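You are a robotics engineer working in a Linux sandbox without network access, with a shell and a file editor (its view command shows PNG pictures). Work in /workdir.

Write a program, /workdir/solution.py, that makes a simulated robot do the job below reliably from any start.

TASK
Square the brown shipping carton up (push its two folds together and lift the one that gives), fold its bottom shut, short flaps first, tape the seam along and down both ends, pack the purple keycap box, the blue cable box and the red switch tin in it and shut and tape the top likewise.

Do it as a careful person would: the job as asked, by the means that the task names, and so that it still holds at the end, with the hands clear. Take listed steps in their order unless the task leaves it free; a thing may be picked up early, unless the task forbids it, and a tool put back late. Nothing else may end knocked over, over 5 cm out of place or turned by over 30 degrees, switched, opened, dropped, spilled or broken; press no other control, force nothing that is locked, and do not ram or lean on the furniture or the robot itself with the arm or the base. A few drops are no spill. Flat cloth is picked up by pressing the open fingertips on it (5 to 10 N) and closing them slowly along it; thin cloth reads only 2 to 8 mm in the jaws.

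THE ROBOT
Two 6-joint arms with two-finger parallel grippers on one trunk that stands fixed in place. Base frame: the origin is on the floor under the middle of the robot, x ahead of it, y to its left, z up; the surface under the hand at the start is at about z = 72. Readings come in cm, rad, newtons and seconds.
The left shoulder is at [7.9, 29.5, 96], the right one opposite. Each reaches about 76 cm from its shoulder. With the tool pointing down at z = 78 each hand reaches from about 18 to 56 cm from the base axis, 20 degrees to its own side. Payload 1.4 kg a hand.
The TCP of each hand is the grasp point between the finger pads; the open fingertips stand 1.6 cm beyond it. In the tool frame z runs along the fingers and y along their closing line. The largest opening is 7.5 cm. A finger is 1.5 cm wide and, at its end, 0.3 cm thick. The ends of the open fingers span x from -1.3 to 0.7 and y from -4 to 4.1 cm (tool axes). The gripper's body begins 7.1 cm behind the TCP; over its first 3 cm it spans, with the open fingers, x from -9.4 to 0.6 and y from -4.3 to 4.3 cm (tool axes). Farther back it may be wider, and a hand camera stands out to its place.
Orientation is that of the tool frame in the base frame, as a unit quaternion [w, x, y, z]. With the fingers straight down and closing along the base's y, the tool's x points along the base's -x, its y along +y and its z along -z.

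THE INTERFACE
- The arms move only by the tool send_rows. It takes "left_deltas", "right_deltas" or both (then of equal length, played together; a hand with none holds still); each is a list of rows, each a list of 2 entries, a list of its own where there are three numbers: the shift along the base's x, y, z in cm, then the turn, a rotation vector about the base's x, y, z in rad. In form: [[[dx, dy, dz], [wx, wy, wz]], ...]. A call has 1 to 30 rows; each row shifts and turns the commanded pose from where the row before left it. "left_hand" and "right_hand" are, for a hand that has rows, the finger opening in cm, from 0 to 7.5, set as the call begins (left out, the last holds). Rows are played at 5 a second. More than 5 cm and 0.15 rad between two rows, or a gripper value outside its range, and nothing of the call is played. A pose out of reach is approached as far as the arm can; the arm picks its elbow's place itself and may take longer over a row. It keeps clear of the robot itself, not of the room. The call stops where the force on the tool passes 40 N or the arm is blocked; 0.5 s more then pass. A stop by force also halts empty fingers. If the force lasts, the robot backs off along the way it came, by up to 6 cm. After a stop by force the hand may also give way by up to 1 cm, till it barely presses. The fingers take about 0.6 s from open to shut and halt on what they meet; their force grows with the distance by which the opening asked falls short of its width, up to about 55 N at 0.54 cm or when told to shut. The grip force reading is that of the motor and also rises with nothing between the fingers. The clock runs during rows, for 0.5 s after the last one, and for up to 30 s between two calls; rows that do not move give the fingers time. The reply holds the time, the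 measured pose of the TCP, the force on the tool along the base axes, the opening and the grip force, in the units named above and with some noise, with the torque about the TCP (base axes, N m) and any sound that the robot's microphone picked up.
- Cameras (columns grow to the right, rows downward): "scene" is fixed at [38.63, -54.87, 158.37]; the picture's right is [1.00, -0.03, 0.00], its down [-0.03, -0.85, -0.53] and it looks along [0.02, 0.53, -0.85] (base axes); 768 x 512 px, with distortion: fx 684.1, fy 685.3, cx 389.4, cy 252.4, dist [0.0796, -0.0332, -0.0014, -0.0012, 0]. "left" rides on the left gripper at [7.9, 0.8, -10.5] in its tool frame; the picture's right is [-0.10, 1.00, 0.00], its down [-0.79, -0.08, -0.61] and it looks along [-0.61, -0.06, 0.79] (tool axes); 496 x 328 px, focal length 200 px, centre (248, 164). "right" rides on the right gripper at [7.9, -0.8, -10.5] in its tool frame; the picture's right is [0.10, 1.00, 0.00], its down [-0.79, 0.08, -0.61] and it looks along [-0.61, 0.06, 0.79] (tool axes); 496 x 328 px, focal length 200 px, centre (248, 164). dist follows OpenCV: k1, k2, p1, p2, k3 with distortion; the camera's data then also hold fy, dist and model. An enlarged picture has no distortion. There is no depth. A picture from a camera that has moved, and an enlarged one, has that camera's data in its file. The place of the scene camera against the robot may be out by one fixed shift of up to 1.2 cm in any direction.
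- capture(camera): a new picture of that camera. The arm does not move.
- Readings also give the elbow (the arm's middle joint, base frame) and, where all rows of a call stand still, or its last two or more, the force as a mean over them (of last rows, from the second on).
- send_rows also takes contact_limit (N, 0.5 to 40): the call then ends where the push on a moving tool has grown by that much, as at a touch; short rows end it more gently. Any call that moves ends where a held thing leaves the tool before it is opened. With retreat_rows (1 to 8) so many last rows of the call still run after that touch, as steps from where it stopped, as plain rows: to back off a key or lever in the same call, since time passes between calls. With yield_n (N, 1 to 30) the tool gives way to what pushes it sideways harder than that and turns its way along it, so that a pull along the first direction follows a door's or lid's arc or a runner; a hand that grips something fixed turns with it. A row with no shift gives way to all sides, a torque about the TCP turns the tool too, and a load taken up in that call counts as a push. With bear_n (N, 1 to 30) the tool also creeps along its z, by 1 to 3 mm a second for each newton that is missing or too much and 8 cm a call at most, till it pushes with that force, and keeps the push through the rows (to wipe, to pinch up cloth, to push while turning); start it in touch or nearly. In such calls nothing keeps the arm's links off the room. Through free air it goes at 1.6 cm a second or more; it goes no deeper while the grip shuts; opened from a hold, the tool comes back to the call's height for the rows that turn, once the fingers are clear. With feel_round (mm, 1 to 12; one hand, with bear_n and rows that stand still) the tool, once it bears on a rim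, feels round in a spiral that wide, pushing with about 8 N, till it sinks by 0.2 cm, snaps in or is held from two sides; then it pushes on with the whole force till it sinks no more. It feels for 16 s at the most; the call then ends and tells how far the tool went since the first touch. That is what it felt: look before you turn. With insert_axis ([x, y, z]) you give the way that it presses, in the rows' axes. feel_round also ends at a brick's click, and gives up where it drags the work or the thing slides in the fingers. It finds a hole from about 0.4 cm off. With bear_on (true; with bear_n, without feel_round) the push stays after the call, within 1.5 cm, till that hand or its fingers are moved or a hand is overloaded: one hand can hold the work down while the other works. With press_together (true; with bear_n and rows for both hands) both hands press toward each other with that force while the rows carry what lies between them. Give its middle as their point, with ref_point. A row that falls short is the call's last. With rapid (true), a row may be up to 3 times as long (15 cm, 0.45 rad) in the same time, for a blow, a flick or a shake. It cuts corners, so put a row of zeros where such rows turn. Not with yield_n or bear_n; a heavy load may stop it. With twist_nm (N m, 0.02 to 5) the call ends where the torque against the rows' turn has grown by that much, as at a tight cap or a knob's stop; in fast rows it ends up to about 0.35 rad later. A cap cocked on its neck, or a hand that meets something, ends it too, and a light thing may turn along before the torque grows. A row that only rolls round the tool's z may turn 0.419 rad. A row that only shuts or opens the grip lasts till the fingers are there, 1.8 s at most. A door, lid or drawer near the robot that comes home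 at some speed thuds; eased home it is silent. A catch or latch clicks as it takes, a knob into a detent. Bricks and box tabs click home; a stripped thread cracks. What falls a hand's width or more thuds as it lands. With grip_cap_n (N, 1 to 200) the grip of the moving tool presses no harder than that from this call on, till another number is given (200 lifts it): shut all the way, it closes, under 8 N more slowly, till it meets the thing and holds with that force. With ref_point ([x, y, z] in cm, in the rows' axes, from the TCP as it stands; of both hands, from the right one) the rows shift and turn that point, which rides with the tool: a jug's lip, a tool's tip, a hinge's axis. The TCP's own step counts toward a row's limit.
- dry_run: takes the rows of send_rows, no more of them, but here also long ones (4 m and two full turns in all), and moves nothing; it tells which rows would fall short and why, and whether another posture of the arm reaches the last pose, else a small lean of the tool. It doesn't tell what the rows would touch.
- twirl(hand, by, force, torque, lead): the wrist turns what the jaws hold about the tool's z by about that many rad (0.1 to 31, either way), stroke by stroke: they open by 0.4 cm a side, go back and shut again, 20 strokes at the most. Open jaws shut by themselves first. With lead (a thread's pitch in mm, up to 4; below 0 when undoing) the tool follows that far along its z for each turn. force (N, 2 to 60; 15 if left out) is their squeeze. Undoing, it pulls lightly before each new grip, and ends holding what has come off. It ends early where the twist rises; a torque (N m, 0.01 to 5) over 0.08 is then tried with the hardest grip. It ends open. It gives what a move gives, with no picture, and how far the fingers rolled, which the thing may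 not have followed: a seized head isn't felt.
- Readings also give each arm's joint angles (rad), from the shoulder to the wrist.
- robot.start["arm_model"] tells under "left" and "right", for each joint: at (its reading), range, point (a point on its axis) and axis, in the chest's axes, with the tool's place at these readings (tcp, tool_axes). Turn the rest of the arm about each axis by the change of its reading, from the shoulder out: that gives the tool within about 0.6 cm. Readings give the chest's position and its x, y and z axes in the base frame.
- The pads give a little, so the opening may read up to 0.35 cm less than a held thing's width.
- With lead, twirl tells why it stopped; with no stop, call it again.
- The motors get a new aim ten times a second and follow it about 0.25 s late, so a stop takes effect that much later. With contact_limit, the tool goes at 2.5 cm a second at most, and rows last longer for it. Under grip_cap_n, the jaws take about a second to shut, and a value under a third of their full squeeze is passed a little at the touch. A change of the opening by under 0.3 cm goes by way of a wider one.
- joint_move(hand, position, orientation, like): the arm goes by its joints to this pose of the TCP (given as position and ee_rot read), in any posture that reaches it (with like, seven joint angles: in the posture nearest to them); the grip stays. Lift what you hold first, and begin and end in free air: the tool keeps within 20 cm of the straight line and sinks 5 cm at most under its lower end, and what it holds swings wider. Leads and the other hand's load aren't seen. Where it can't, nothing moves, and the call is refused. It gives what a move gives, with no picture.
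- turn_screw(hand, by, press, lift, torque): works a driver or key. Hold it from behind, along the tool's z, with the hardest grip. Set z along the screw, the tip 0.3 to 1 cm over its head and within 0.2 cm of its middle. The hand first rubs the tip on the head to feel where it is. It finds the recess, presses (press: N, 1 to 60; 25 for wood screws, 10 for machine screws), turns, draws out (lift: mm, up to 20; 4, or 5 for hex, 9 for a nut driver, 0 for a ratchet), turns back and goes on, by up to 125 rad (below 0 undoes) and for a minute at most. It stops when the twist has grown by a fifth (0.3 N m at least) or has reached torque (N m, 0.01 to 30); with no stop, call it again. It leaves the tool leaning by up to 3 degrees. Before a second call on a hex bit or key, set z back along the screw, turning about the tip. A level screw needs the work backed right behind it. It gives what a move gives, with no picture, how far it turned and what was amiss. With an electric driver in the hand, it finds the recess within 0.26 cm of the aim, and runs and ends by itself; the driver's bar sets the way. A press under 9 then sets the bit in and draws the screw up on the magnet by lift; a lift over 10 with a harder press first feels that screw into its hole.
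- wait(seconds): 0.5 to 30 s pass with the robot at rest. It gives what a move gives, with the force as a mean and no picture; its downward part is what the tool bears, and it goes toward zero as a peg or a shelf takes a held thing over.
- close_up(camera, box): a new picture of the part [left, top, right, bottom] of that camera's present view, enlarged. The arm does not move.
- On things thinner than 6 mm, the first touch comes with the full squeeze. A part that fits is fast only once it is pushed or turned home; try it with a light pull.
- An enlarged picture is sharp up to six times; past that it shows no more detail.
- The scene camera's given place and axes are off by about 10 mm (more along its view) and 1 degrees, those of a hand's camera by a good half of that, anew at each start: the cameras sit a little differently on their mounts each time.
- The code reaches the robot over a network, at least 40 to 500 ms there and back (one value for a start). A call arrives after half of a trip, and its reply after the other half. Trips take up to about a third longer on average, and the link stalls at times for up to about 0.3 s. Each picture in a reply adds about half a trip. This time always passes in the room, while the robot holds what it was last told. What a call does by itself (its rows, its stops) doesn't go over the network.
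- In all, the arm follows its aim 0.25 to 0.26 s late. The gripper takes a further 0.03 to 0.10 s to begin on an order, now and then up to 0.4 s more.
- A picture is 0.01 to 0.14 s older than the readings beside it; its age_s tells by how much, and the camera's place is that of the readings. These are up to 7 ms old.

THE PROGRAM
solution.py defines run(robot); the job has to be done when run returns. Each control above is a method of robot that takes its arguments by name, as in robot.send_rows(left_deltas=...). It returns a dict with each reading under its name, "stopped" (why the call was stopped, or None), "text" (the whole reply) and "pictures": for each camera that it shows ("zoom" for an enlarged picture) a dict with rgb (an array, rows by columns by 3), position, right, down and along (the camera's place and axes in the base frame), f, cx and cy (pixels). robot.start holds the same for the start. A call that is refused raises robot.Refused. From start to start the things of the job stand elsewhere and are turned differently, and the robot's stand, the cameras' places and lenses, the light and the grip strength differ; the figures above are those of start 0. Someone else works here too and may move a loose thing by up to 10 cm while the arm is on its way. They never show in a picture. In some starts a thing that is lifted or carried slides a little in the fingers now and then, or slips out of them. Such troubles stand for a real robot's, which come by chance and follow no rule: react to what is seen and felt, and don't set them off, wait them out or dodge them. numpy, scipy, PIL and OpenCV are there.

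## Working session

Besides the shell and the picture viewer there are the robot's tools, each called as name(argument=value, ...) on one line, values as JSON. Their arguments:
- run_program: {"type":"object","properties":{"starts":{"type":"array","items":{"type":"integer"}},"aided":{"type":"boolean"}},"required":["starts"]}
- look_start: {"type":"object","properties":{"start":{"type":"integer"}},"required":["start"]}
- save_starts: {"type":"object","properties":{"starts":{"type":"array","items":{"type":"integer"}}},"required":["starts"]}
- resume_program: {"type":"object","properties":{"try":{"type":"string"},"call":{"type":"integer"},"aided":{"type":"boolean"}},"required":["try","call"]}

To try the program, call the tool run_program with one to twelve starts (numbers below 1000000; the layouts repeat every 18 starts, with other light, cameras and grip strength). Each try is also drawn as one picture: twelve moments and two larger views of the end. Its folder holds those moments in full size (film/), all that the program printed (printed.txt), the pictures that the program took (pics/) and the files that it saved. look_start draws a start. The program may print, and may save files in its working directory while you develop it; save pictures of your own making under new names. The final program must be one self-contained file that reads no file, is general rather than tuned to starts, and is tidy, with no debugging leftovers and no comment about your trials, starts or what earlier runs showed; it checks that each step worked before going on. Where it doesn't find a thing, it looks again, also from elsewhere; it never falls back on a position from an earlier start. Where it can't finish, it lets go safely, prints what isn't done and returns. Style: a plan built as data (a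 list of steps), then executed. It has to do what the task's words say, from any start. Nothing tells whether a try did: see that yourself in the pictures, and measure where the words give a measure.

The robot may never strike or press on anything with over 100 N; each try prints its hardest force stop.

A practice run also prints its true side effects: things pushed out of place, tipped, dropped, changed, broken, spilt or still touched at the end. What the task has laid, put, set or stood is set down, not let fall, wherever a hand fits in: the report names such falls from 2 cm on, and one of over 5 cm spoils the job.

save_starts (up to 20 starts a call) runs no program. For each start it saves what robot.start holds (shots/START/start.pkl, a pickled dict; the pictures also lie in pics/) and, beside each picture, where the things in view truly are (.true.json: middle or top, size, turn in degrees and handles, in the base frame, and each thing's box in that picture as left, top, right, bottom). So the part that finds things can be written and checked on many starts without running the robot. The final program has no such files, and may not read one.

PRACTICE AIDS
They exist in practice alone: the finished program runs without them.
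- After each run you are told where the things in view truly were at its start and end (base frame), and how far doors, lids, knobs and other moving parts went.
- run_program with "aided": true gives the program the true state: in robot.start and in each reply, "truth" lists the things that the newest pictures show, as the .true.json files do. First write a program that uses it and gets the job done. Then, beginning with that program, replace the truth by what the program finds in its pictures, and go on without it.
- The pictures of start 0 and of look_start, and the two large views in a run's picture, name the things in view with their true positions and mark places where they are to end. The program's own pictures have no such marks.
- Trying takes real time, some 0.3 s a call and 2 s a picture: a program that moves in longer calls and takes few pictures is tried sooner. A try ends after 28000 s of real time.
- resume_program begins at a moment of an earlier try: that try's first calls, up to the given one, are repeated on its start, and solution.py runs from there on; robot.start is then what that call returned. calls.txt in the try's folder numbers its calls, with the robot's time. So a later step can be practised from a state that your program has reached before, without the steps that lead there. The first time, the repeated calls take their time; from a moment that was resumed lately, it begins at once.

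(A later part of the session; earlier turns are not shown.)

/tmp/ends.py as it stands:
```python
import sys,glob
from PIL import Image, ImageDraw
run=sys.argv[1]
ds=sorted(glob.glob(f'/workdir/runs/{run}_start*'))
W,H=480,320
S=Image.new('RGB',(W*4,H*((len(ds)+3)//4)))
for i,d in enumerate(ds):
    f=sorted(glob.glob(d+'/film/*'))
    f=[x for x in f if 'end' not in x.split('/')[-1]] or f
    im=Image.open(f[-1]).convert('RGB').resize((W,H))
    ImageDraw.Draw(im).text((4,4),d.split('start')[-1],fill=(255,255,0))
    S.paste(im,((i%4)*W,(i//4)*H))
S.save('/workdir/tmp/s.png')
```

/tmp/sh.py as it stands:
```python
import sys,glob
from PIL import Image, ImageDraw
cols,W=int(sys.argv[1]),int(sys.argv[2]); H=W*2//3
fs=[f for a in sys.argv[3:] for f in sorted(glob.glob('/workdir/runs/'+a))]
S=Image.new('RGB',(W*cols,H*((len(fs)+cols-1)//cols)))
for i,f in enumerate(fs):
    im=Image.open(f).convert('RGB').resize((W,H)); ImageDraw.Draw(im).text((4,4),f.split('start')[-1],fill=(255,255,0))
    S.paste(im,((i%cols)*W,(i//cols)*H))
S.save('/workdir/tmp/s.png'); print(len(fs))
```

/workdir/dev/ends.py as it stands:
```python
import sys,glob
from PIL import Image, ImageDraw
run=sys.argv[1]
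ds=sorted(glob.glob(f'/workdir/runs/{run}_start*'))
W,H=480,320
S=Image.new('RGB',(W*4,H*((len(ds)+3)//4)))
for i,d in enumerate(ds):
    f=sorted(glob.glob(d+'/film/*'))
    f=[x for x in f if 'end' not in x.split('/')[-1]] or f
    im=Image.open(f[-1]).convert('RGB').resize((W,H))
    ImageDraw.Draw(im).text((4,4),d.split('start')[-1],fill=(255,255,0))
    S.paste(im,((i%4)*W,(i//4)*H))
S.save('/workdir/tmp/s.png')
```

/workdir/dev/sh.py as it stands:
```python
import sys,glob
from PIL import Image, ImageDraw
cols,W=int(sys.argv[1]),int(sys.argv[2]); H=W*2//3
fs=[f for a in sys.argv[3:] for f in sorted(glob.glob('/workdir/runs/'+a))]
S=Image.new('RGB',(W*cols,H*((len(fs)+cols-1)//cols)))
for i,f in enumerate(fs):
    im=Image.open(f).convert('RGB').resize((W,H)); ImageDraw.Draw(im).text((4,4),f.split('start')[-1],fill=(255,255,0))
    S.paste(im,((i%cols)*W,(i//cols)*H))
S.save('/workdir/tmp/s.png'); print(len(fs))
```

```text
truly, at the end (base frame, cm): brown shipping carton middle [51.6, -11.3, 77.9], turned -46.0 degrees; folded purple t-shirt middle [29.5, 54.9, 75.1], turned -89.0 degrees; red tape gun middle [36.9, -50.5, 75.8], turned 4.0 degrees; folded blue shorts middle [28.5, -92.0, 74.3], turned -89.0 degrees; folded blue shorts middle [27.0, -91.8, 72.7], turned -91.0 degrees
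truly, parts that move: brown shipping carton back wall turns from 90 (shut) to 0 (open) degrees: 178 at the start, 45.4 to 178 on the way, 90.3 at the end; brown shipping carton left wall turns from 90 (shut) to 0 (open) degrees: 2 at the start, 2 to 134.6 on the way, 89.7 at the end; brown shipping carton back bottom flap turns from 90 (shut) to 0 (open) degrees: 0 at the start, -1.5 to 90.3 on the way, 90 at the end; brown shipping carton left bottom flap turns from 90 (shut) to 0 (open) degrees: 0 at the start, -2.2 to 134.3 on the way, 89.7 at the end; brown shipping carton right wall turns from 90 (shut) to 0 (open) degrees: 2 at the start, 2 to 134.6 on the way, 89.7 at the end; brown shipping carton back top flap turns from 90 (shut) to 0 (open) degrees: 0 at the start, -2.9 to 90.3 on the way, 90 at the end; brown shipping carton right bottom flap turns from 90 (shut) to 0 (open) degrees: -0 at the start, -0.4 to 128.3 on the way, 89.7 at the end; brown shipping carton front bottom flap turns from 90 (shut) to 0 (open) degrees: 0 at the start, -3 to 90.3 on the way, 90 at the end
23:707 24:708 clock 1512.6 T? [ 46.1 -16.6  77.9] 44 t90 w90? b 89? 90? 89? 90? t 89? 90? 90? 90?

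start 251: the program ran to its end; ended at 1566 s after 745 calls; force stops 0; side effects: none; picture: runs/089_start251/film.png
truly, at the start (base frame, cm): brown shipping carton middle [34.0, -5.8, 73.1], turned -90.0 degrees; purple keycap box middle [36.7, 23.8, 74.4], turned -54.0 degrees; brown shipping carton inside top [29.8, -5.8, 80.7], turned -90.0 degrees; blue cable box middle [44.5, 11.5, 74.7], turned -34.0 degrees; red switch tin middle [51.9, 21.0, 75.0], turned -50.0 degrees; brown shipping carton back wall middle [34.0, -20.8, 74.0], turned to 178.0 degrees (shut 90.0, open 0.0); brown shipping carton back top flap middle [42.6, -20.8, 74.0], turned to 0.0 degrees (shut 90.0, open 0.0); packing board middle [37.0, -13.3, 72.4], turned -90.0 degrees; brown shipping carton right wall middle [33.9, -23.8, 73.3], turned to 2.0 degrees (shut 90.0, open 0.0); brown shipping carton right top flap middle [42.2, -23.9, 73.3], turned to -0.0 degrees (shut 90.0, open 0.0); brown shipping carton back bottom flap middle [25.3, -20.8, 74.0], turned to 0.0 degrees (shut 90.0, open 0.0); brown shipping carton front top flap middle [42.7, -5.9, 73.1], turned to 0.0 degrees (shut 90.0, open 0.0); brown shipping carton left wall middle [34.0, -2.8, 73.7], turned to 2.0 degrees (shut 90.0, open 0.0); brown shipping carton right bottom flap middle [25.7, -23.8, 73.3], turned to -0.0 degrees (shut 90.0, open 0.0); brown shipping carton left top flap middle [42.3, -2.8, 73.7], turned to 0.0 degrees (shut 90.0, open 0.0); brown shipping carton front bottom flap middle [25.4, -5.8, 73.1], turned to 0.0 degrees (shut 90.0, open 0.0)
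truly, at the end (base frame, cm): brown shipping carton middle [51.7, -11.0, 77.9], turned -44.0 degrees; folded purple t-shirt middle [29.5, 59.9, 75.1], turned -89.0 degrees; folded purple t-shirt middle [29.2, 60.2, 73.0], turned -91.0 degrees
truly, parts that move: brown shipping carton back wall turns from 90 (shut) to 0 (open) degrees: 178 at the start, 47.3 to 178 on the way, 90.3 at the end; brown shipping carton back top flap turns from 90 (shut) to 0 (open) degrees: 0 at the start, -1.7 to 90.3 on the way, 89.9 at the end; brown shipping carton right wall turns from 90 (shut) to 0 (open) degrees: 2 at the start, 2 to 132.7 on the way, 89.7 at the end; brown shipping carton right top flap turns from 90 (shut) to 0 (open) degrees: -0 at the start, -1.1 to 126.9 on the way, 89.7 at the end; brown shipping carton back bottom flap turns from 90 (shut) to 0 (open) degrees: 0 at the start, -2.1 to 90.3 on the way, 90 at the end; brown shipping carton front top flap turns from 90 (shut) to 0 (open) degrees: 0 at the start, -3.1 to 89.9 on the way, 89.8 at the end; brown shipping carton left wall turns from 90 (shut) to 0 (open) degrees: 2 at the start, 2 to 132.7 on the way, 89.7 at the end; brown shipping carton right bottom flap turns from 90 (shut) to 0 (open) degrees: -0 at the start, -1.2 to 129.3 on the way, 89.7 at the end
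23:744 24:745 clock 1566.2 T? [ 46.4 -16.5  77.9] 46 t90 w90? b 89? 90? 89? 90? t 89? 89? 89? 89?
#444 stopped in row 5 (left hand): the held thing left the tool; the commanded pose is now the  [('pack', 2088), ('put_in', 2096), ('pick', 1333)]
#496 stopped in row 6 (left hand): the held thing left the tool; the commanded pose is now the  [('pack', 2088), ('put_in', 2096), ('pick', 1333)]
```

```bash
cd /workdir; python3 dev/ends.py 089; grep -n -B6 -A8 "TROUBLE" runs/089_start246/log.txt | cut -c1-400; grep -n -B5 -A6 "TROUBLE #120" runs/089_start241/log.txt | cut -c1-400; sed -n 655,666p runs/089_start246/calls.txt | cut -c1-300
```

```text
249-#647 taped right [7.8 8.  8.  7.9 7.7 5.5 5.2 4.4]
250-#647 SAVED 22 33s
251-#647 STEP 23 put the tape gun back
252-#648 spot tape [ 45.3 -43.   50.1  -0.    0.    0. ] 0.73 37 [43.3, -45.9, 75.8] 42.0
253-  [662] stopped in row 1 (right hand): the force on the tool passed its limit at 40 N (the readings are from after the stop); the commanded pose is now the measured one
254-Could not put the tape gun back: stopped in row 1 (right hand): the force on the tool passed its limit at 40 N (the readings are from after the stop); the commanded pose is now the measured one
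255:#662 TROUBLE #662 stopped in row 1 (right hand): the force on the tool passed its limit at 40 N (the reading [('return_gun', 1516), ('have_gun_at', 1505), ('move_gun', 1496)] T [ 46.2 -15.5  77.9] 44 t90 w90 b 89 90 89 90 t 90 90 90 90?
256-#673 see [ 46.  -15.7  78.1] 43 w89 [90. 85. 91. 87.] 0.96 217 T? [ 46.2 -15.5  77.9] 44 t90 w90? b 89? 90? 89? 90? t 90? 90? 90? 90?
257-#673 see [ 46.  -15.7  78.1] 43 w89 [90. 85. 91. 87.] 0.96 217 T? [ 46.2 -15.5  77.9] 44 t90 w90? b 89? 90? 89? 90? t 90? 90? 90? 90?
258-#674 SAVED 23 34s
259-#674 STEP 24 take the hands away
260-#674 SAVED 24 34s
10-#105 SAVED 2 8s
11-#105 STEP 3 lay the tape gun ready
12-#109 spot tape [ 43.5 -54.9   5.   -0.    0.    0. ] 0.84 92 [39.0, -56.0, 75.8] 5.0
13-  [120] stopped in row 1 (right hand): the force on the tool passed its limit at 40 N (the readings are from after the stop); the commanded pose is now the measured one
14-Could not lay the tape gun ready: stopped in row 1 (right hand): the force on the tool passed its limit at 40 N (the readings are from after the stop); the commanded pose is now the measured one
15:#120 TROUBLE #120 stopped in row 1 (right hand): the force on the tool passed its limit at 40 N (the reading [('turn_gun', 1512), ('have_gun_at', 1505), ('move_gun', 1496)] T? [ 37.8 -27.2  73.5] 0 t0 w178 b 0 0 0? 0? t 0 0 0? 0?
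16-#132 see [ 37.9 -27.3  73.6] 0 w177 [ 0.  0. -0.  0.] 1.00 200 T?? [ 37.8 -27.2  73.5] 0 t0 w178? b 0 0 0? 0? t 0? 0? 0? 0?
17-#132 see [ 37.9 -27.3  73.6] 0 w177 [ 0.  0. -0.  0.] 1.00 200 T?? [ 37.8 -27.2  73.5] 0 t0 w178? b 0 0 0? 0? t 0? 0? 0? 0?
18-#133 SAVED 3 10s
19-#133 STEP 4 square the carton up
20-#134 see [ 37.8 -27.4  73.7] 0 w177 [ 0.  0. -0.  0.] 1.00 123 T?? [ 37.8 -27.2  73.5] 0 t0 w178? b 0 0 0? 0? t 0? 0? 0? 0?
21-#139 see [ 37.8 -27.3  73.6] 0 w177 [ 0.  0. -0.  0.] 0.99 186 T [ 37.8 -27.2  73.5] 0 t0 w178 b 0 0 0 0 t 0 0 0 0?
655 1246.6 s send_rows
656 1249.0 s send_rows
657 1250.4 s send_rows
658 1252.8 s send_rows
659 1253.8 s send_rows
660 1256.0 s send_rows
661 1257.0 s send_rows
662 1257.8 s send_rows
663 1257.9 s close_up
664 1258.1 s capture
665 1258.2 s capture
666 1259.2 s send_rows
```

View /workdir/tmp/s.png

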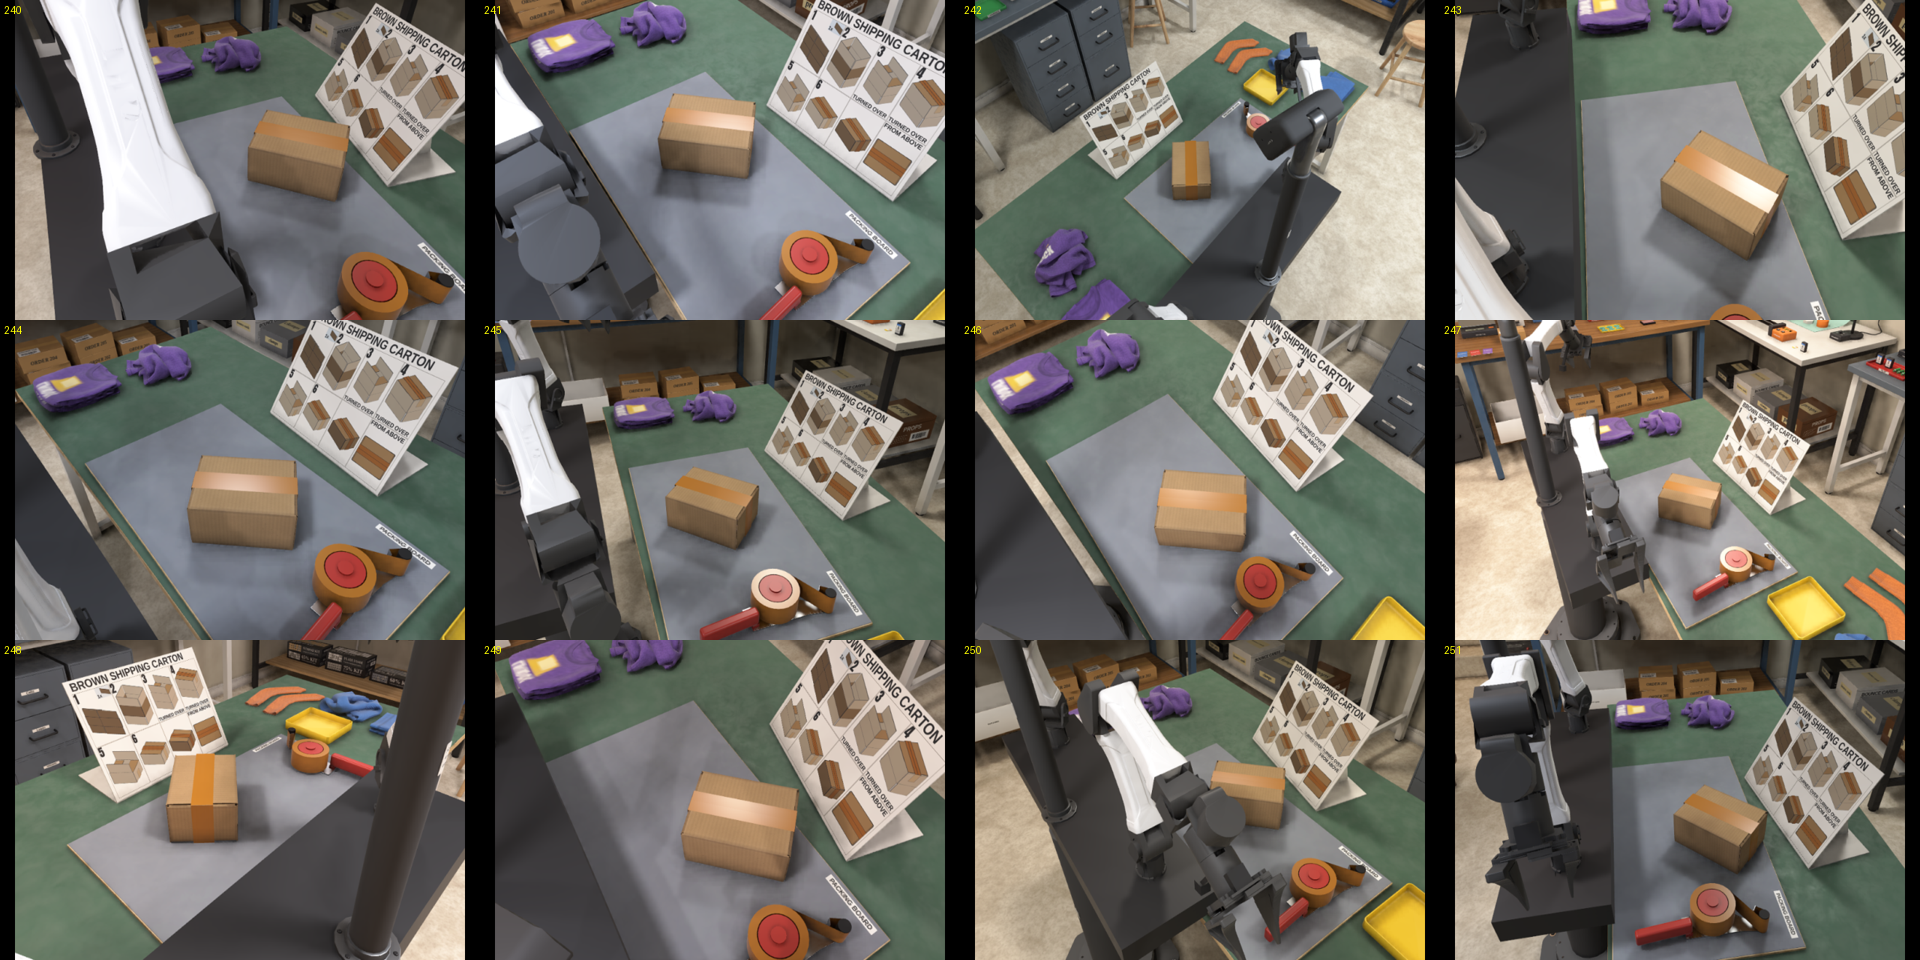

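```bash
cd /workdir; ls runs/089_start246 | head -80 | tr '\n' ' '; python3 dev/sh.py 3 600 '089_start246/v*fail*' '089_start241/v*fail120*' '089_start241/v*fail164*'; sed -n 112,124p runs/089_start241/calls.txt; grep -n -B22 -A4 "TROUBLE #164" runs/089_start241/log.txt | cut -c1-200
```

```text
calls.txt film film.png log.txt pics printed.txt solution.py state_0.pkl state_1.pkl state_10.pkl state_11.pkl state_12.pkl state_13.pkl state_14.pkl state_15.pkl state_16.pkl state_17.pkl state_18.pkl state_19.pkl state_2.pkl state_20.pkl state_21.pkl state_22.pkl state_23.pkl state_24.pkl state_3.pkl state_4.pkl state_5.pkl state_6.pkl state_7.pkl state_8.pkl state_9.pkl v001_survey.jpg v002_survey.jpg v003_survey.jpg v004_survey.jpg v005_c106.jpg v006_c111.jpg v007_c111.jpg v008_c111.jpg v009_c129.jpg v010_c129.jpg v011_c133.jpg v012_c133.jpg v013_c133.jpg v014_c146.jpg v015_c146.jpg v016_c146.jpg v017_c151.jpg v018_c151.jpg v019_c151.jpg v020_c161.jpg v021_c161.jpg v022_c161.jpg v023_c164.jpg v024_c164.jpg v025_c164.jpg v026_c168.jpg v027_c168.jpg v028_c177.jpg v029_c177.jpg v030_c180.jpg v031_c180.jpg v032_c192.jpg v033_c192.jpg v034_c192.jpg v035_c206.jpg v036_c206.jpg v037_c206.jpg v038_c210.jpg v039_c210.jpg v040_c210.jpg v041_c228.jpg v042_c228.jpg v043_c231.jpg v044_c231.jpg v045_c243.jpg v046_c243.jpg v047_c246.jpg v048_c246.jpg 9
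112 233.2 s send_rows
113 234.4 s send_rows
114 237.0 s send_rows
115 238.5 s send_rows
116 241.1 s send_rows
117 242.3 s send_rows
118 244.7 s send_rows
119 245.9 s send_rows
120 246.9 s send_rows
121 247.2 s close_up
122 247.6 s capture
123 248.0 s capture
124 249.2 s send_rows
11-#105 STEP 3 lay the tape gun ready
12-#109 spot tape [ 43.5 -54.9   5.   -0.    0.    0. ] 0.84 92 [39.0, -56.0, 75.8] 5.0
13-  [120] stopped in row 1 (right hand): the force on the tool passed its limit at 40 N (the readings are from after the stop); the commanded pose is now the measured one
14-Could not lay the tape gun ready: stopped in row 1 (right hand): the force on the tool passed its limit at 40 N (the readings are from after the stop); the commanded pose is now the measured one
15-#120 TROUBLE #120 stopped in row 1 (right hand): the force on the tool passed its limit at 40 N (the reading [('turn_gun', 1512), ('have_gun_at', 1505), ('move_gun', 1496)] T? [ 37.8 -27.2  73.5] 0
16-#132 see [ 37.9 -27.3  73.6] 0 w177 [ 0.  0. -0.  0.] 1.00 200 T?? [ 37.8 -27.2  73.5] 0 t0 w178? b 0 0 0? 0? t 0? 0? 0? 0?
17-#132 see [ 37.9 -27.3  73.6] 0 w177 [ 0.  0. -0.  0.] 1.00 200 T?? [ 37.8 -27.2  73.5] 0 t0 w178? b 0 0 0? 0? t 0? 0? 0? 0?
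18-#133 SAVED 3 10s
19-#133 STEP 4 square the carton up
20-#134 see [ 37.8 -27.4  73.7] 0 w177 [ 0.  0. -0.  0.] 1.00 123 T?? [ 37.8 -27.2  73.5] 0 t0 w178? b 0 0 0? 0? t 0? 0? 0? 0?
21-#139 see [ 37.8 -27.3  73.6] 0 w177 [ 0.  0. -0.  0.] 0.99 186 T [ 37.8 -27.2  73.5] 0 t0 w178 b 0 0 0 0 t 0 0 0 0?
22-#143 clamped [-0.3 18.6  0. ] [ -0.2 -17.7   0.1] T [ 38.  -25.5  73.5] 0 t0
23-#144 slid [-0.5 18.2 -0. ] [ -0.1 -17.8   0.2] T [ 42.  -16.9  73.6] 1 t0
24-#148 see [ 42.  -16.7  73.6] 0 w177 [ 0.  0. -0.  0.] 0.97 189 T [ 41.9 -16.6  73.5] 1 t0 w178 b 0 0 0 0? t 0 0 0 0
25-#153 see [ 41.9 -16.7  73.6] 0 w178 [ 0.  0. -0.  0.] 0.98 189 T [ 41.9 -16.6  73.5] 1 t0 w178 b 0 0 0 0? t 0 0 0 0
26-#159 10 [ 0.4 11.6 -0.3] [ -0.9 -24.1   0. ] [-0.5  8.4  2.4] 0.13 T [ 42.  -15.3  73.5] 0 t0 w178 b 0 0 0 
27-#160 18 [ 0.4 11.4 -0.3] [ -1.  -23.8   0.4] [-0.5 16.3  5.8] 0.27 T [ 42.  -15.2  73.8] -1 t0 w176 b 0 0 0
28-#161 24 [ 0.4 11.4 -0.2] [ -1.1 -23.5   0.5] [-0.7 21.6  5. ] 0.37 T [ 42.  -15.2  73.8] -1 t0 w175 b 0 0 0
29-#162 30 [ 0.4 11.3 -0.2] [ -1.  -23.3   0.7] [-0.9 26.8  3.7] 0.47 T [ 42.  -15.2  73.9] -1 t0 w175 b 0 0 0
30-#163 (65, 7) 43.08603967250374 [ 2.2 14.2 -0.6] T [ 41.9 -15.3  73.5] -1 t0 w178 b 0 0? 
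31-  [164] stopped in row 30 (right hand): the force on the tool passed its limit at 40 N (the readings are from after the stop); the commanded pose is now the measured one
32-Could not square the carton up: stopped in row 30 (right hand): the force on the tool passed its limit at 40 N (the readings are from after the stop); the commanded pose is now the measured one
33:#164 TROUBLE #164 stopped in row 30 (right hand): the force on the tool passed its limit at 40 N (the readin [('square', 1641), ('swing', 1612), ('strain', 1593)] T [ 41.9 -15.3  73.5] -1 t0 w178 b
34-#178 see [ 41.9 -15.3  73.6] -1 w178 [ 0.  0. -0.  0.] 0.99 206 T?? [ 41.9 -15.3  73.5] -1 t0 w178? b 0? 0? 0? 0? t 0? 0? 0? 0?
35-#178 see [ 41.9 -15.3  73.6] -1 w178 [ 0.  0. -0.  0.] 0.99 206 T?? [ 41.9 -15.3  73.5] -1 t0 w178? b 0? 0? 0? 0? t 0? 0? 0? 0?
36-#178 see [ 41.9 -15.3  73.6] -1 w177 [ 0.  0. -0.  0.] 0.99 205 T?? [ 41.9 -15.3  73.5] -1 t0 w178? b 0? 0? 0? 0? t 0? 0? 0? 0?
37-#178 see [ 38.9 -19.1  76. ] -12 w157 [-0.  0. -0.  0.] 0.26 66 T?? [ 41.9 -15.3  73.5] -1 t0 w178? b 0? 0? 0? 0? t 0? 0? 0? 0?
```

View /workdir/tmp/s.png

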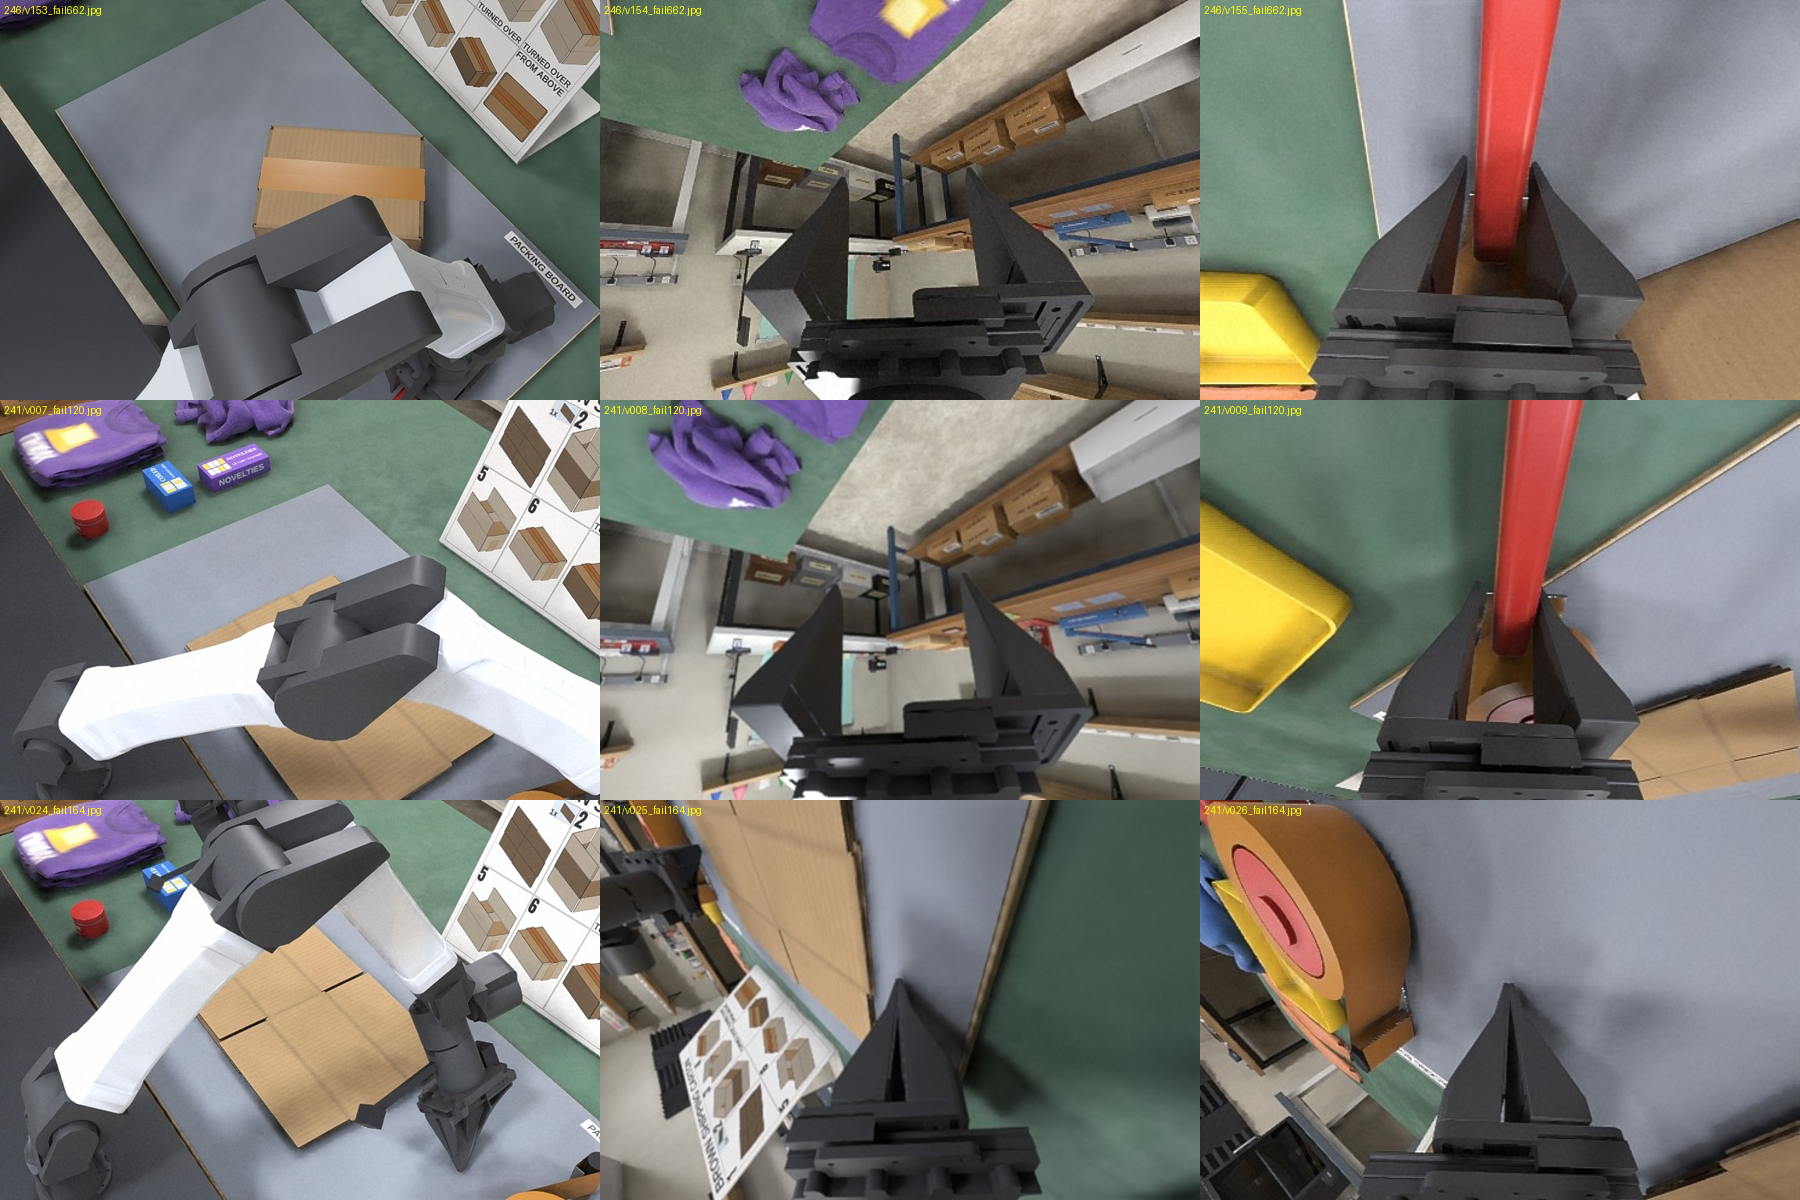

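```bash
cd /workdir; cat src/k_tape.py; grep -n -B42 -A3 "TROUBLE #418" runs/089_start241/log.txt | cut -c1-150
```

```text
    # ---- taping

    def taping_place(self):
        """Where the carton's seam can be run along with the gun while the other hand holds it."""
        return 45.2, max(-16, self.gun.y + 27), 45

    def roller_goal(self, across, along, up, nose, push=(0, 0, 0)):
        """The right hand's goal for the gun's roller at a point of the carton, the nose turned ahead from straight down."""
        axes, roller = self.carton.axes, self.carton.at(across, along, up)
        G = axes @ rx(nose) @ frame(-X, -Z)
        p, force = roller + G @ (Gun.GRIP - Gun.ROLLER), axes @ push
        return p, G @ TAPING_HOLD, np.r_[force, np.cross((roller - p) / 100, force)]

    def roller(self):
        p, R = self.right.pose
        return p + R @ TAPING_HOLD.T @ (Gun.ROLLER - Gun.GRIP)

    def hold_shut(self):
        """Press both long flaps down with the left hand's fingers astride the seam."""
        body, arm = self.body, self.left

        def fingers(up, force=0):
            far, near = sin(self.carton.flaps[SIDES])
            middle = self.carton.at((near - far) * FLAP / 2 * ramp(up, 1, 4), 6.5, up)
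            return tip(middle, self.carton.axes @ ry(-5) @ rx(-40) @ rz(-90) @ DOWN, -Z * force)

        def press(up, gap, force):
            body.move({arm: fingers(up, force)}, {arm: gap}, step=.6)
            say(up, self.carton.local(arm.tip), arm.felt(arm.tip), truth())
            return self.carton.local(arm.tip)[2]
        self.approach(lambda: self.see_carton((0, 4, 0, 4)), lambda: {arm: fingers(9)}, 7.5)
        body.move({arm: fingers(7)})
        body.settle(arm)
        press(4, 7.5, 3)
        spring = press(2, 7.5, 9) - press(.8, 7.5, 12)
        if spring < .45 and self.carton.flaps[SIDES].max() < 45:
            body.move({arm: [fingers(4), fingers(9)]}, step=1)
            raise Trouble('a finger missed its long flap')
        if press(.3, 4, 10) > 1.5:
            raise Trouble('the long flaps did not shut')
        self.carton = self.carton.bent(ENDS + SIDES, 90)

    def take_gun(self):
        self.grasp_gun(TAPING_HOLD)
        self.body.move({self.right: self.right.by(Z * 1.5)}, step=1.5)
        self.check_grip(self.right, 2.1, Gun.name)

    def tape(self):
        """Run one strip up the right end, along the seam and down the left end, and pull it off the roll."""
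        body, left, right, carton = self.body, self.left, self.right, self.carton
        across = 0

        def roll(along, up, nose, push_along=0, push_up=0, gain=.5):
            nonlocal across
            body.move({right: self.roller_goal(across, along, up, nose, (0, push_along, push_up))}, step=.7)
            at = carton.local(self.roller())
            across = np.clip(across - gain * at[0], -1.5, 1.5)
            say('%.1f %.1f %d' % (along, up, nose), at, (right.felt(self.roller()) @ carton.axes).round(), *re.findall(r'rip|snap', G['r']['text'].partition('heard:')[2].split('\n')[0]))
            return at[1:]
        self.carry_gun(self.roller_goal(0, -15.5, -6.3, 15))
        if self.gun_has_slid():
            raise Trouble('the tape gun has slid in the fingers')
        roll(-14, -6.3, 15, gain=1)
        wall = roll(-11.8, -6.3, 15, 5.5)[0]
        for aim in -4.3, -2.3, -.4, .4, 1, 1.5, 2:
            up = roll(wall, aim, 15, 5.5 if aim < 0 else 4)[1]
            if up > -.3:
                break
        roll(wall - .6, up + 1, 15)
        roll(wall - .3, 3.4, 15)
        aim = edge = wall + 1.9
        for _ in range(3):
            along = roll(aim, 3.2, 15)[0]
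            if abs(along - edge) < .4:
                break
            aim += (edge - along) * .7
        up = roll(aim - .3, 1.4, 15, 0, -6)[1]
        if up < -.3:
            roll(wall - 3, 1, 15)
            roll(wall - 6, 5, -25)
            raise Trouble('the roller did not get onto the top')
        for along in np.linspace(edge + 1, .5, 6):
            up = roll(along, up, 15, .5, -7)[1]
        say(truth()); keep('mid', self.eyes.scene(carton.centre), self.eyes.hand(left), self.eyes.hand(right))
        R = rz(-90) @ ry(-70) @ rz(40) @ DOWN
        body.move({left: [left.by(carton.axes @ shift) for shift in ((0, 2, 3), (12, 2, 6))]})
        self.go(left, tip(carton.at(10, 2, 4), R), 0)
        body.move({left: tip(carton.at(5.3, 2, 2), R)})
        body.settle(left)
        body.move({left: tip(carton.at(5.3, 2, .5), R, -Z * 12)}, step=1)
        st(left); keep('held', self.eyes.scene(carton.centre), self.eyes.hand(left))
        for along, nose in (3, 0), (5, -25), (7, -52):
            up = roll(along, up, nose, 0, -6)[1]
        for aim in np.arange(8.8, 14, .8):
            top = up
            along, up = roll(aim, top, nose, 0, -5)
            if up < top - .8:
                break
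        for down in 2.8, 3.4, 4:
            roll(13.6, up + .3, nose)
            roll(13.2, top - down, nose)
            wall, up = roll(11.6, top - down, nose, -3.5)
            if up < top - 2.3:
                break
        for down in 4.4, 6, 7.4:
            roll(wall, top - down, nose, -4, -1.5)
        roll(wall + 2, top - 7, nose)
        say(truth()); keep('end', self.eyes.scene(carton.centre), self.eyes.hand(right))
        roll(15, 0, -45)
        roll(14, 7, -20)
        body.move({left: [left.by(Z * 3), left.by(vec(0, 15, 8))]})

    def seal(self):
        """Tape the flaps shut and look whether the strip lies on the seam and on both ends."""
        self.turn_gun()
        self.have_at(self.taping_place())
        self.take_gun()
        self.hold_shut()
        self.tape()
        self.put_gun()
        self.stand_back()
        self.see_carton(3)
        if not (self.taped(self.left, (0, 1, .9)) and self.taped(self.right, (-.7, -.7, .7))):
            raise Trouble('the strip does not cover the seam and both ends')

    def taped(self, arm, side):
        """Whether a hand's camera, looking from a side, sees tape on its half of the seam and down its end."""
        carton = self.carton
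        picture = self.look_from(arm, carton.at(0, 10.5 * arm.sign, -3), carton.axes @ unit(side) * 22)
        self.go(arm, arm.away)
        line = [(along, CARD) for along in (1, 3, 5, 7, 9)] + [(10.5, -down) for down in (1.5, 2.5, 3.7)]
        points = [[carton.at(across, along * arm.sign, up) for across in (0, -5.3, 5.3)] for along, up in line]
        pixels = picture.project(np.array(points))
        warm = np.where(picture.sample(picture.free, pixels) > .9, picture.sample(cv2.split(picture.chroma)[0], pixels), np.nan)
        contrast = warm[:, 0] - np.fmin(warm[:, 1], warm[:, 2])
        say('taped', arm.name, contrast * 10); keep('tape', picture)
        return (contrast > .2).sum() > 4 and not (contrast < .2).any()

112-#359 -14.0 -6.3 15 [ -0.2 -13.1  -7.3] [-1. -1.  2.]
113-#360 -11.8 -6.3 15 [ -0.1 -11.8  -7.4] [-0.  6.  1.]
114-#361 -11.8 -4.3 15 [ -0.  -11.6  -5.8] [-1.  5.  3.]
115-#362 -11.8 -2.3 15 [  0.  -11.6  -3.7] [-2.  5.  3.]
116-#363 -11.8 -0.4 15 [  0.1 -11.7  -2. ] [-2.  5.  2.]
117-#364 -11.8 0.4 15 [  0.1 -11.9  -0.5] [-1.  4.  1.]
118-#365 -11.8 1.0 15 [  0.1 -11.9  -0. ] [-1.  4.  1.]
119-#366 -12.4 1.0 15 [ -0.1 -12.2   0.8] [-1.  0.  1.]
120-#367 -12.1 3.4 15 [ -0.1 -11.6   3. ] [-1.  0.  1.]
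121-#368 -9.9 3.2 15 [ 0.1 -8.9  2.3] [-1. -1.  2.]
122-#369 -10.6 3.2 15 [ -0.  -10.    3.1] [-1. -0.  1.]
123-#370 -10.9 1.4 15 [-0.1 -9.9  1.6] [ 1. -0. -7.]
124-#371 -8.9 1.6 15 [ 0.  -7.7  1.5] [ 1.  0. -8.]
125-#372 -7.0 1.5 15 [-0.  -6.1  1.5] [ 1.  1. -8.]
126-#373 -5.1 1.5 15 [-0.  -4.2  1.5] [ 1.  0. -7.]
127-#374 -3.3 1.5 15 [-0.1 -2.4  1.4] [ 2.  1. -8.]
128-#375 -1.4 1.4 15 [-0.1 -0.7  1.4] [ 2.  1. -8.]
129-#376 0.5 1.4 15 [-0.1  1.8  1.4] [ 1.  0. -7.]
130-#376 T [ 46.4 -16.2  85.3] 45 t90 w90 b 90 89 90 90 t 0? 2 0 -1
131-#384  l [47.9 -9.3 90.4] err [-0.3  0.4 -0.7] [0. 2. 0.] felt [  0.2  -0.4 -11.3] gap 0.0
132-#387 3.0 1.4 0 [0.5 3.5 1.5] [ 1. -0. -7.] rip
133-#388 5.0 1.5 -25 [0.3 5.3 1.4] [-1. -0. -5.] rip
134-#389 7.0 1.4 -52 [-0.2  7.4  1.1] [ 2. -2. -7.]
135-#390 8.8 1.1 -52 [-0.3  8.5  1.1] [ 0.  1. -4.]
136-#391 9.6 1.1 -52 [-0.2  9.3  1.1] [ 0.  1. -5.]
137-#392 10.4 1.1 -52 [-0.2  9.9  1.1] [-0.  1. -5.]
138-#393 11.2 1.1 -52 [-0.2 12.6 -1.4] [ 2. -1. -2.] rip
139-#394 13.6 -1.1 -52 [ 0.1 14.5 -2.2] [ 4. -2.  1.]
140-#395 13.2 -1.7 -52 [ 0.2 14.  -2.5] [ 5. -3. -0.]
141-#396 11.6 -1.7 -52 [-0.6 11.6 -2.2] [ 7. -8. -2.]
142-#397 11.6 -3.3 -52 [-0.3 11.7 -4. ] [ 6. -8. -2.]
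143-#398 11.6 -4.9 -52 [-0.2 11.6 -5.6] [ 6. -8. -2.] rip
144-#399 11.6 -6.3 -52 [-0.1 11.6 -7.2] [ 6. -7. -2.]
145-#400 13.6 -5.9 -52 [ 0.4 14.  -6.8] [ 1. -1.  1.]
146-#400 T [ 46.5 -16.2  85.3] 46 t90 w90 b 90 90 90 90 t 0? 1 0 0
147-#403 15.0 0.0 -45 [ 0.5 15.6 -0.8] [ 2. -1.  0.]
148-  [404] heard: snap
149-#404 14.0 7.0 -20 [ 0.7 14.9  6.4] [-3.  0.  3.] snap
150-#405 low way [40, 40, 27, 24, 24, 22, 20, 19, 16, 15, 13, 12, 10, 8]
151-#415 see [ 46.6 -16.4  85.5] 45 w90 [90. 82. 90. 78.] 1.00 182 T? [ 46.6 -16.2  85.3] 46 t90 w90? b 90? 90? 90? 90? t 0? 2? 0? 0?
152-#418 taped left [0.  0.3 7.3 7.5 7.5 5.5 5.7 5.4]
153-Could not tape the bottom: the strip does not cover the seam and both ends
154:#418 TROUBLE #418 the strip does not cover the seam and both ends [('seal', 1970)] T? [ 46.6 -16.2  85.3] 46 t90 w90? b 90? 90? 90? 90? t 0? 2? 0?
155-#428 see [ 46.8 -16.3  85.3] 45 w90 [90. 78. 88. 91.] 0.93 282 T? [ 46.6 -16.2  85.3] 46 t90 w90? b 90? 90? 90? 90? t 0? 2? 0? 0?
156-#428 see [ 46.8 -16.2  85.3] 45 w90 [84. 54. 83. 73.] 0.91 299 T? [ 46.6 -16.2  85.3] 46 t90 w90? b 90? 90? 90? 90? t 0? 2? 0? 0?
157-#430 see [ 46.6 -16.4  85.5] 45 w90 [90. 81. 88. 90.] 0.97 182 T? [ 46.6 -16.2  85.3] 46 t90 w90? b 90? 90? 90? 90? t 0? 2? 0? 0?
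```

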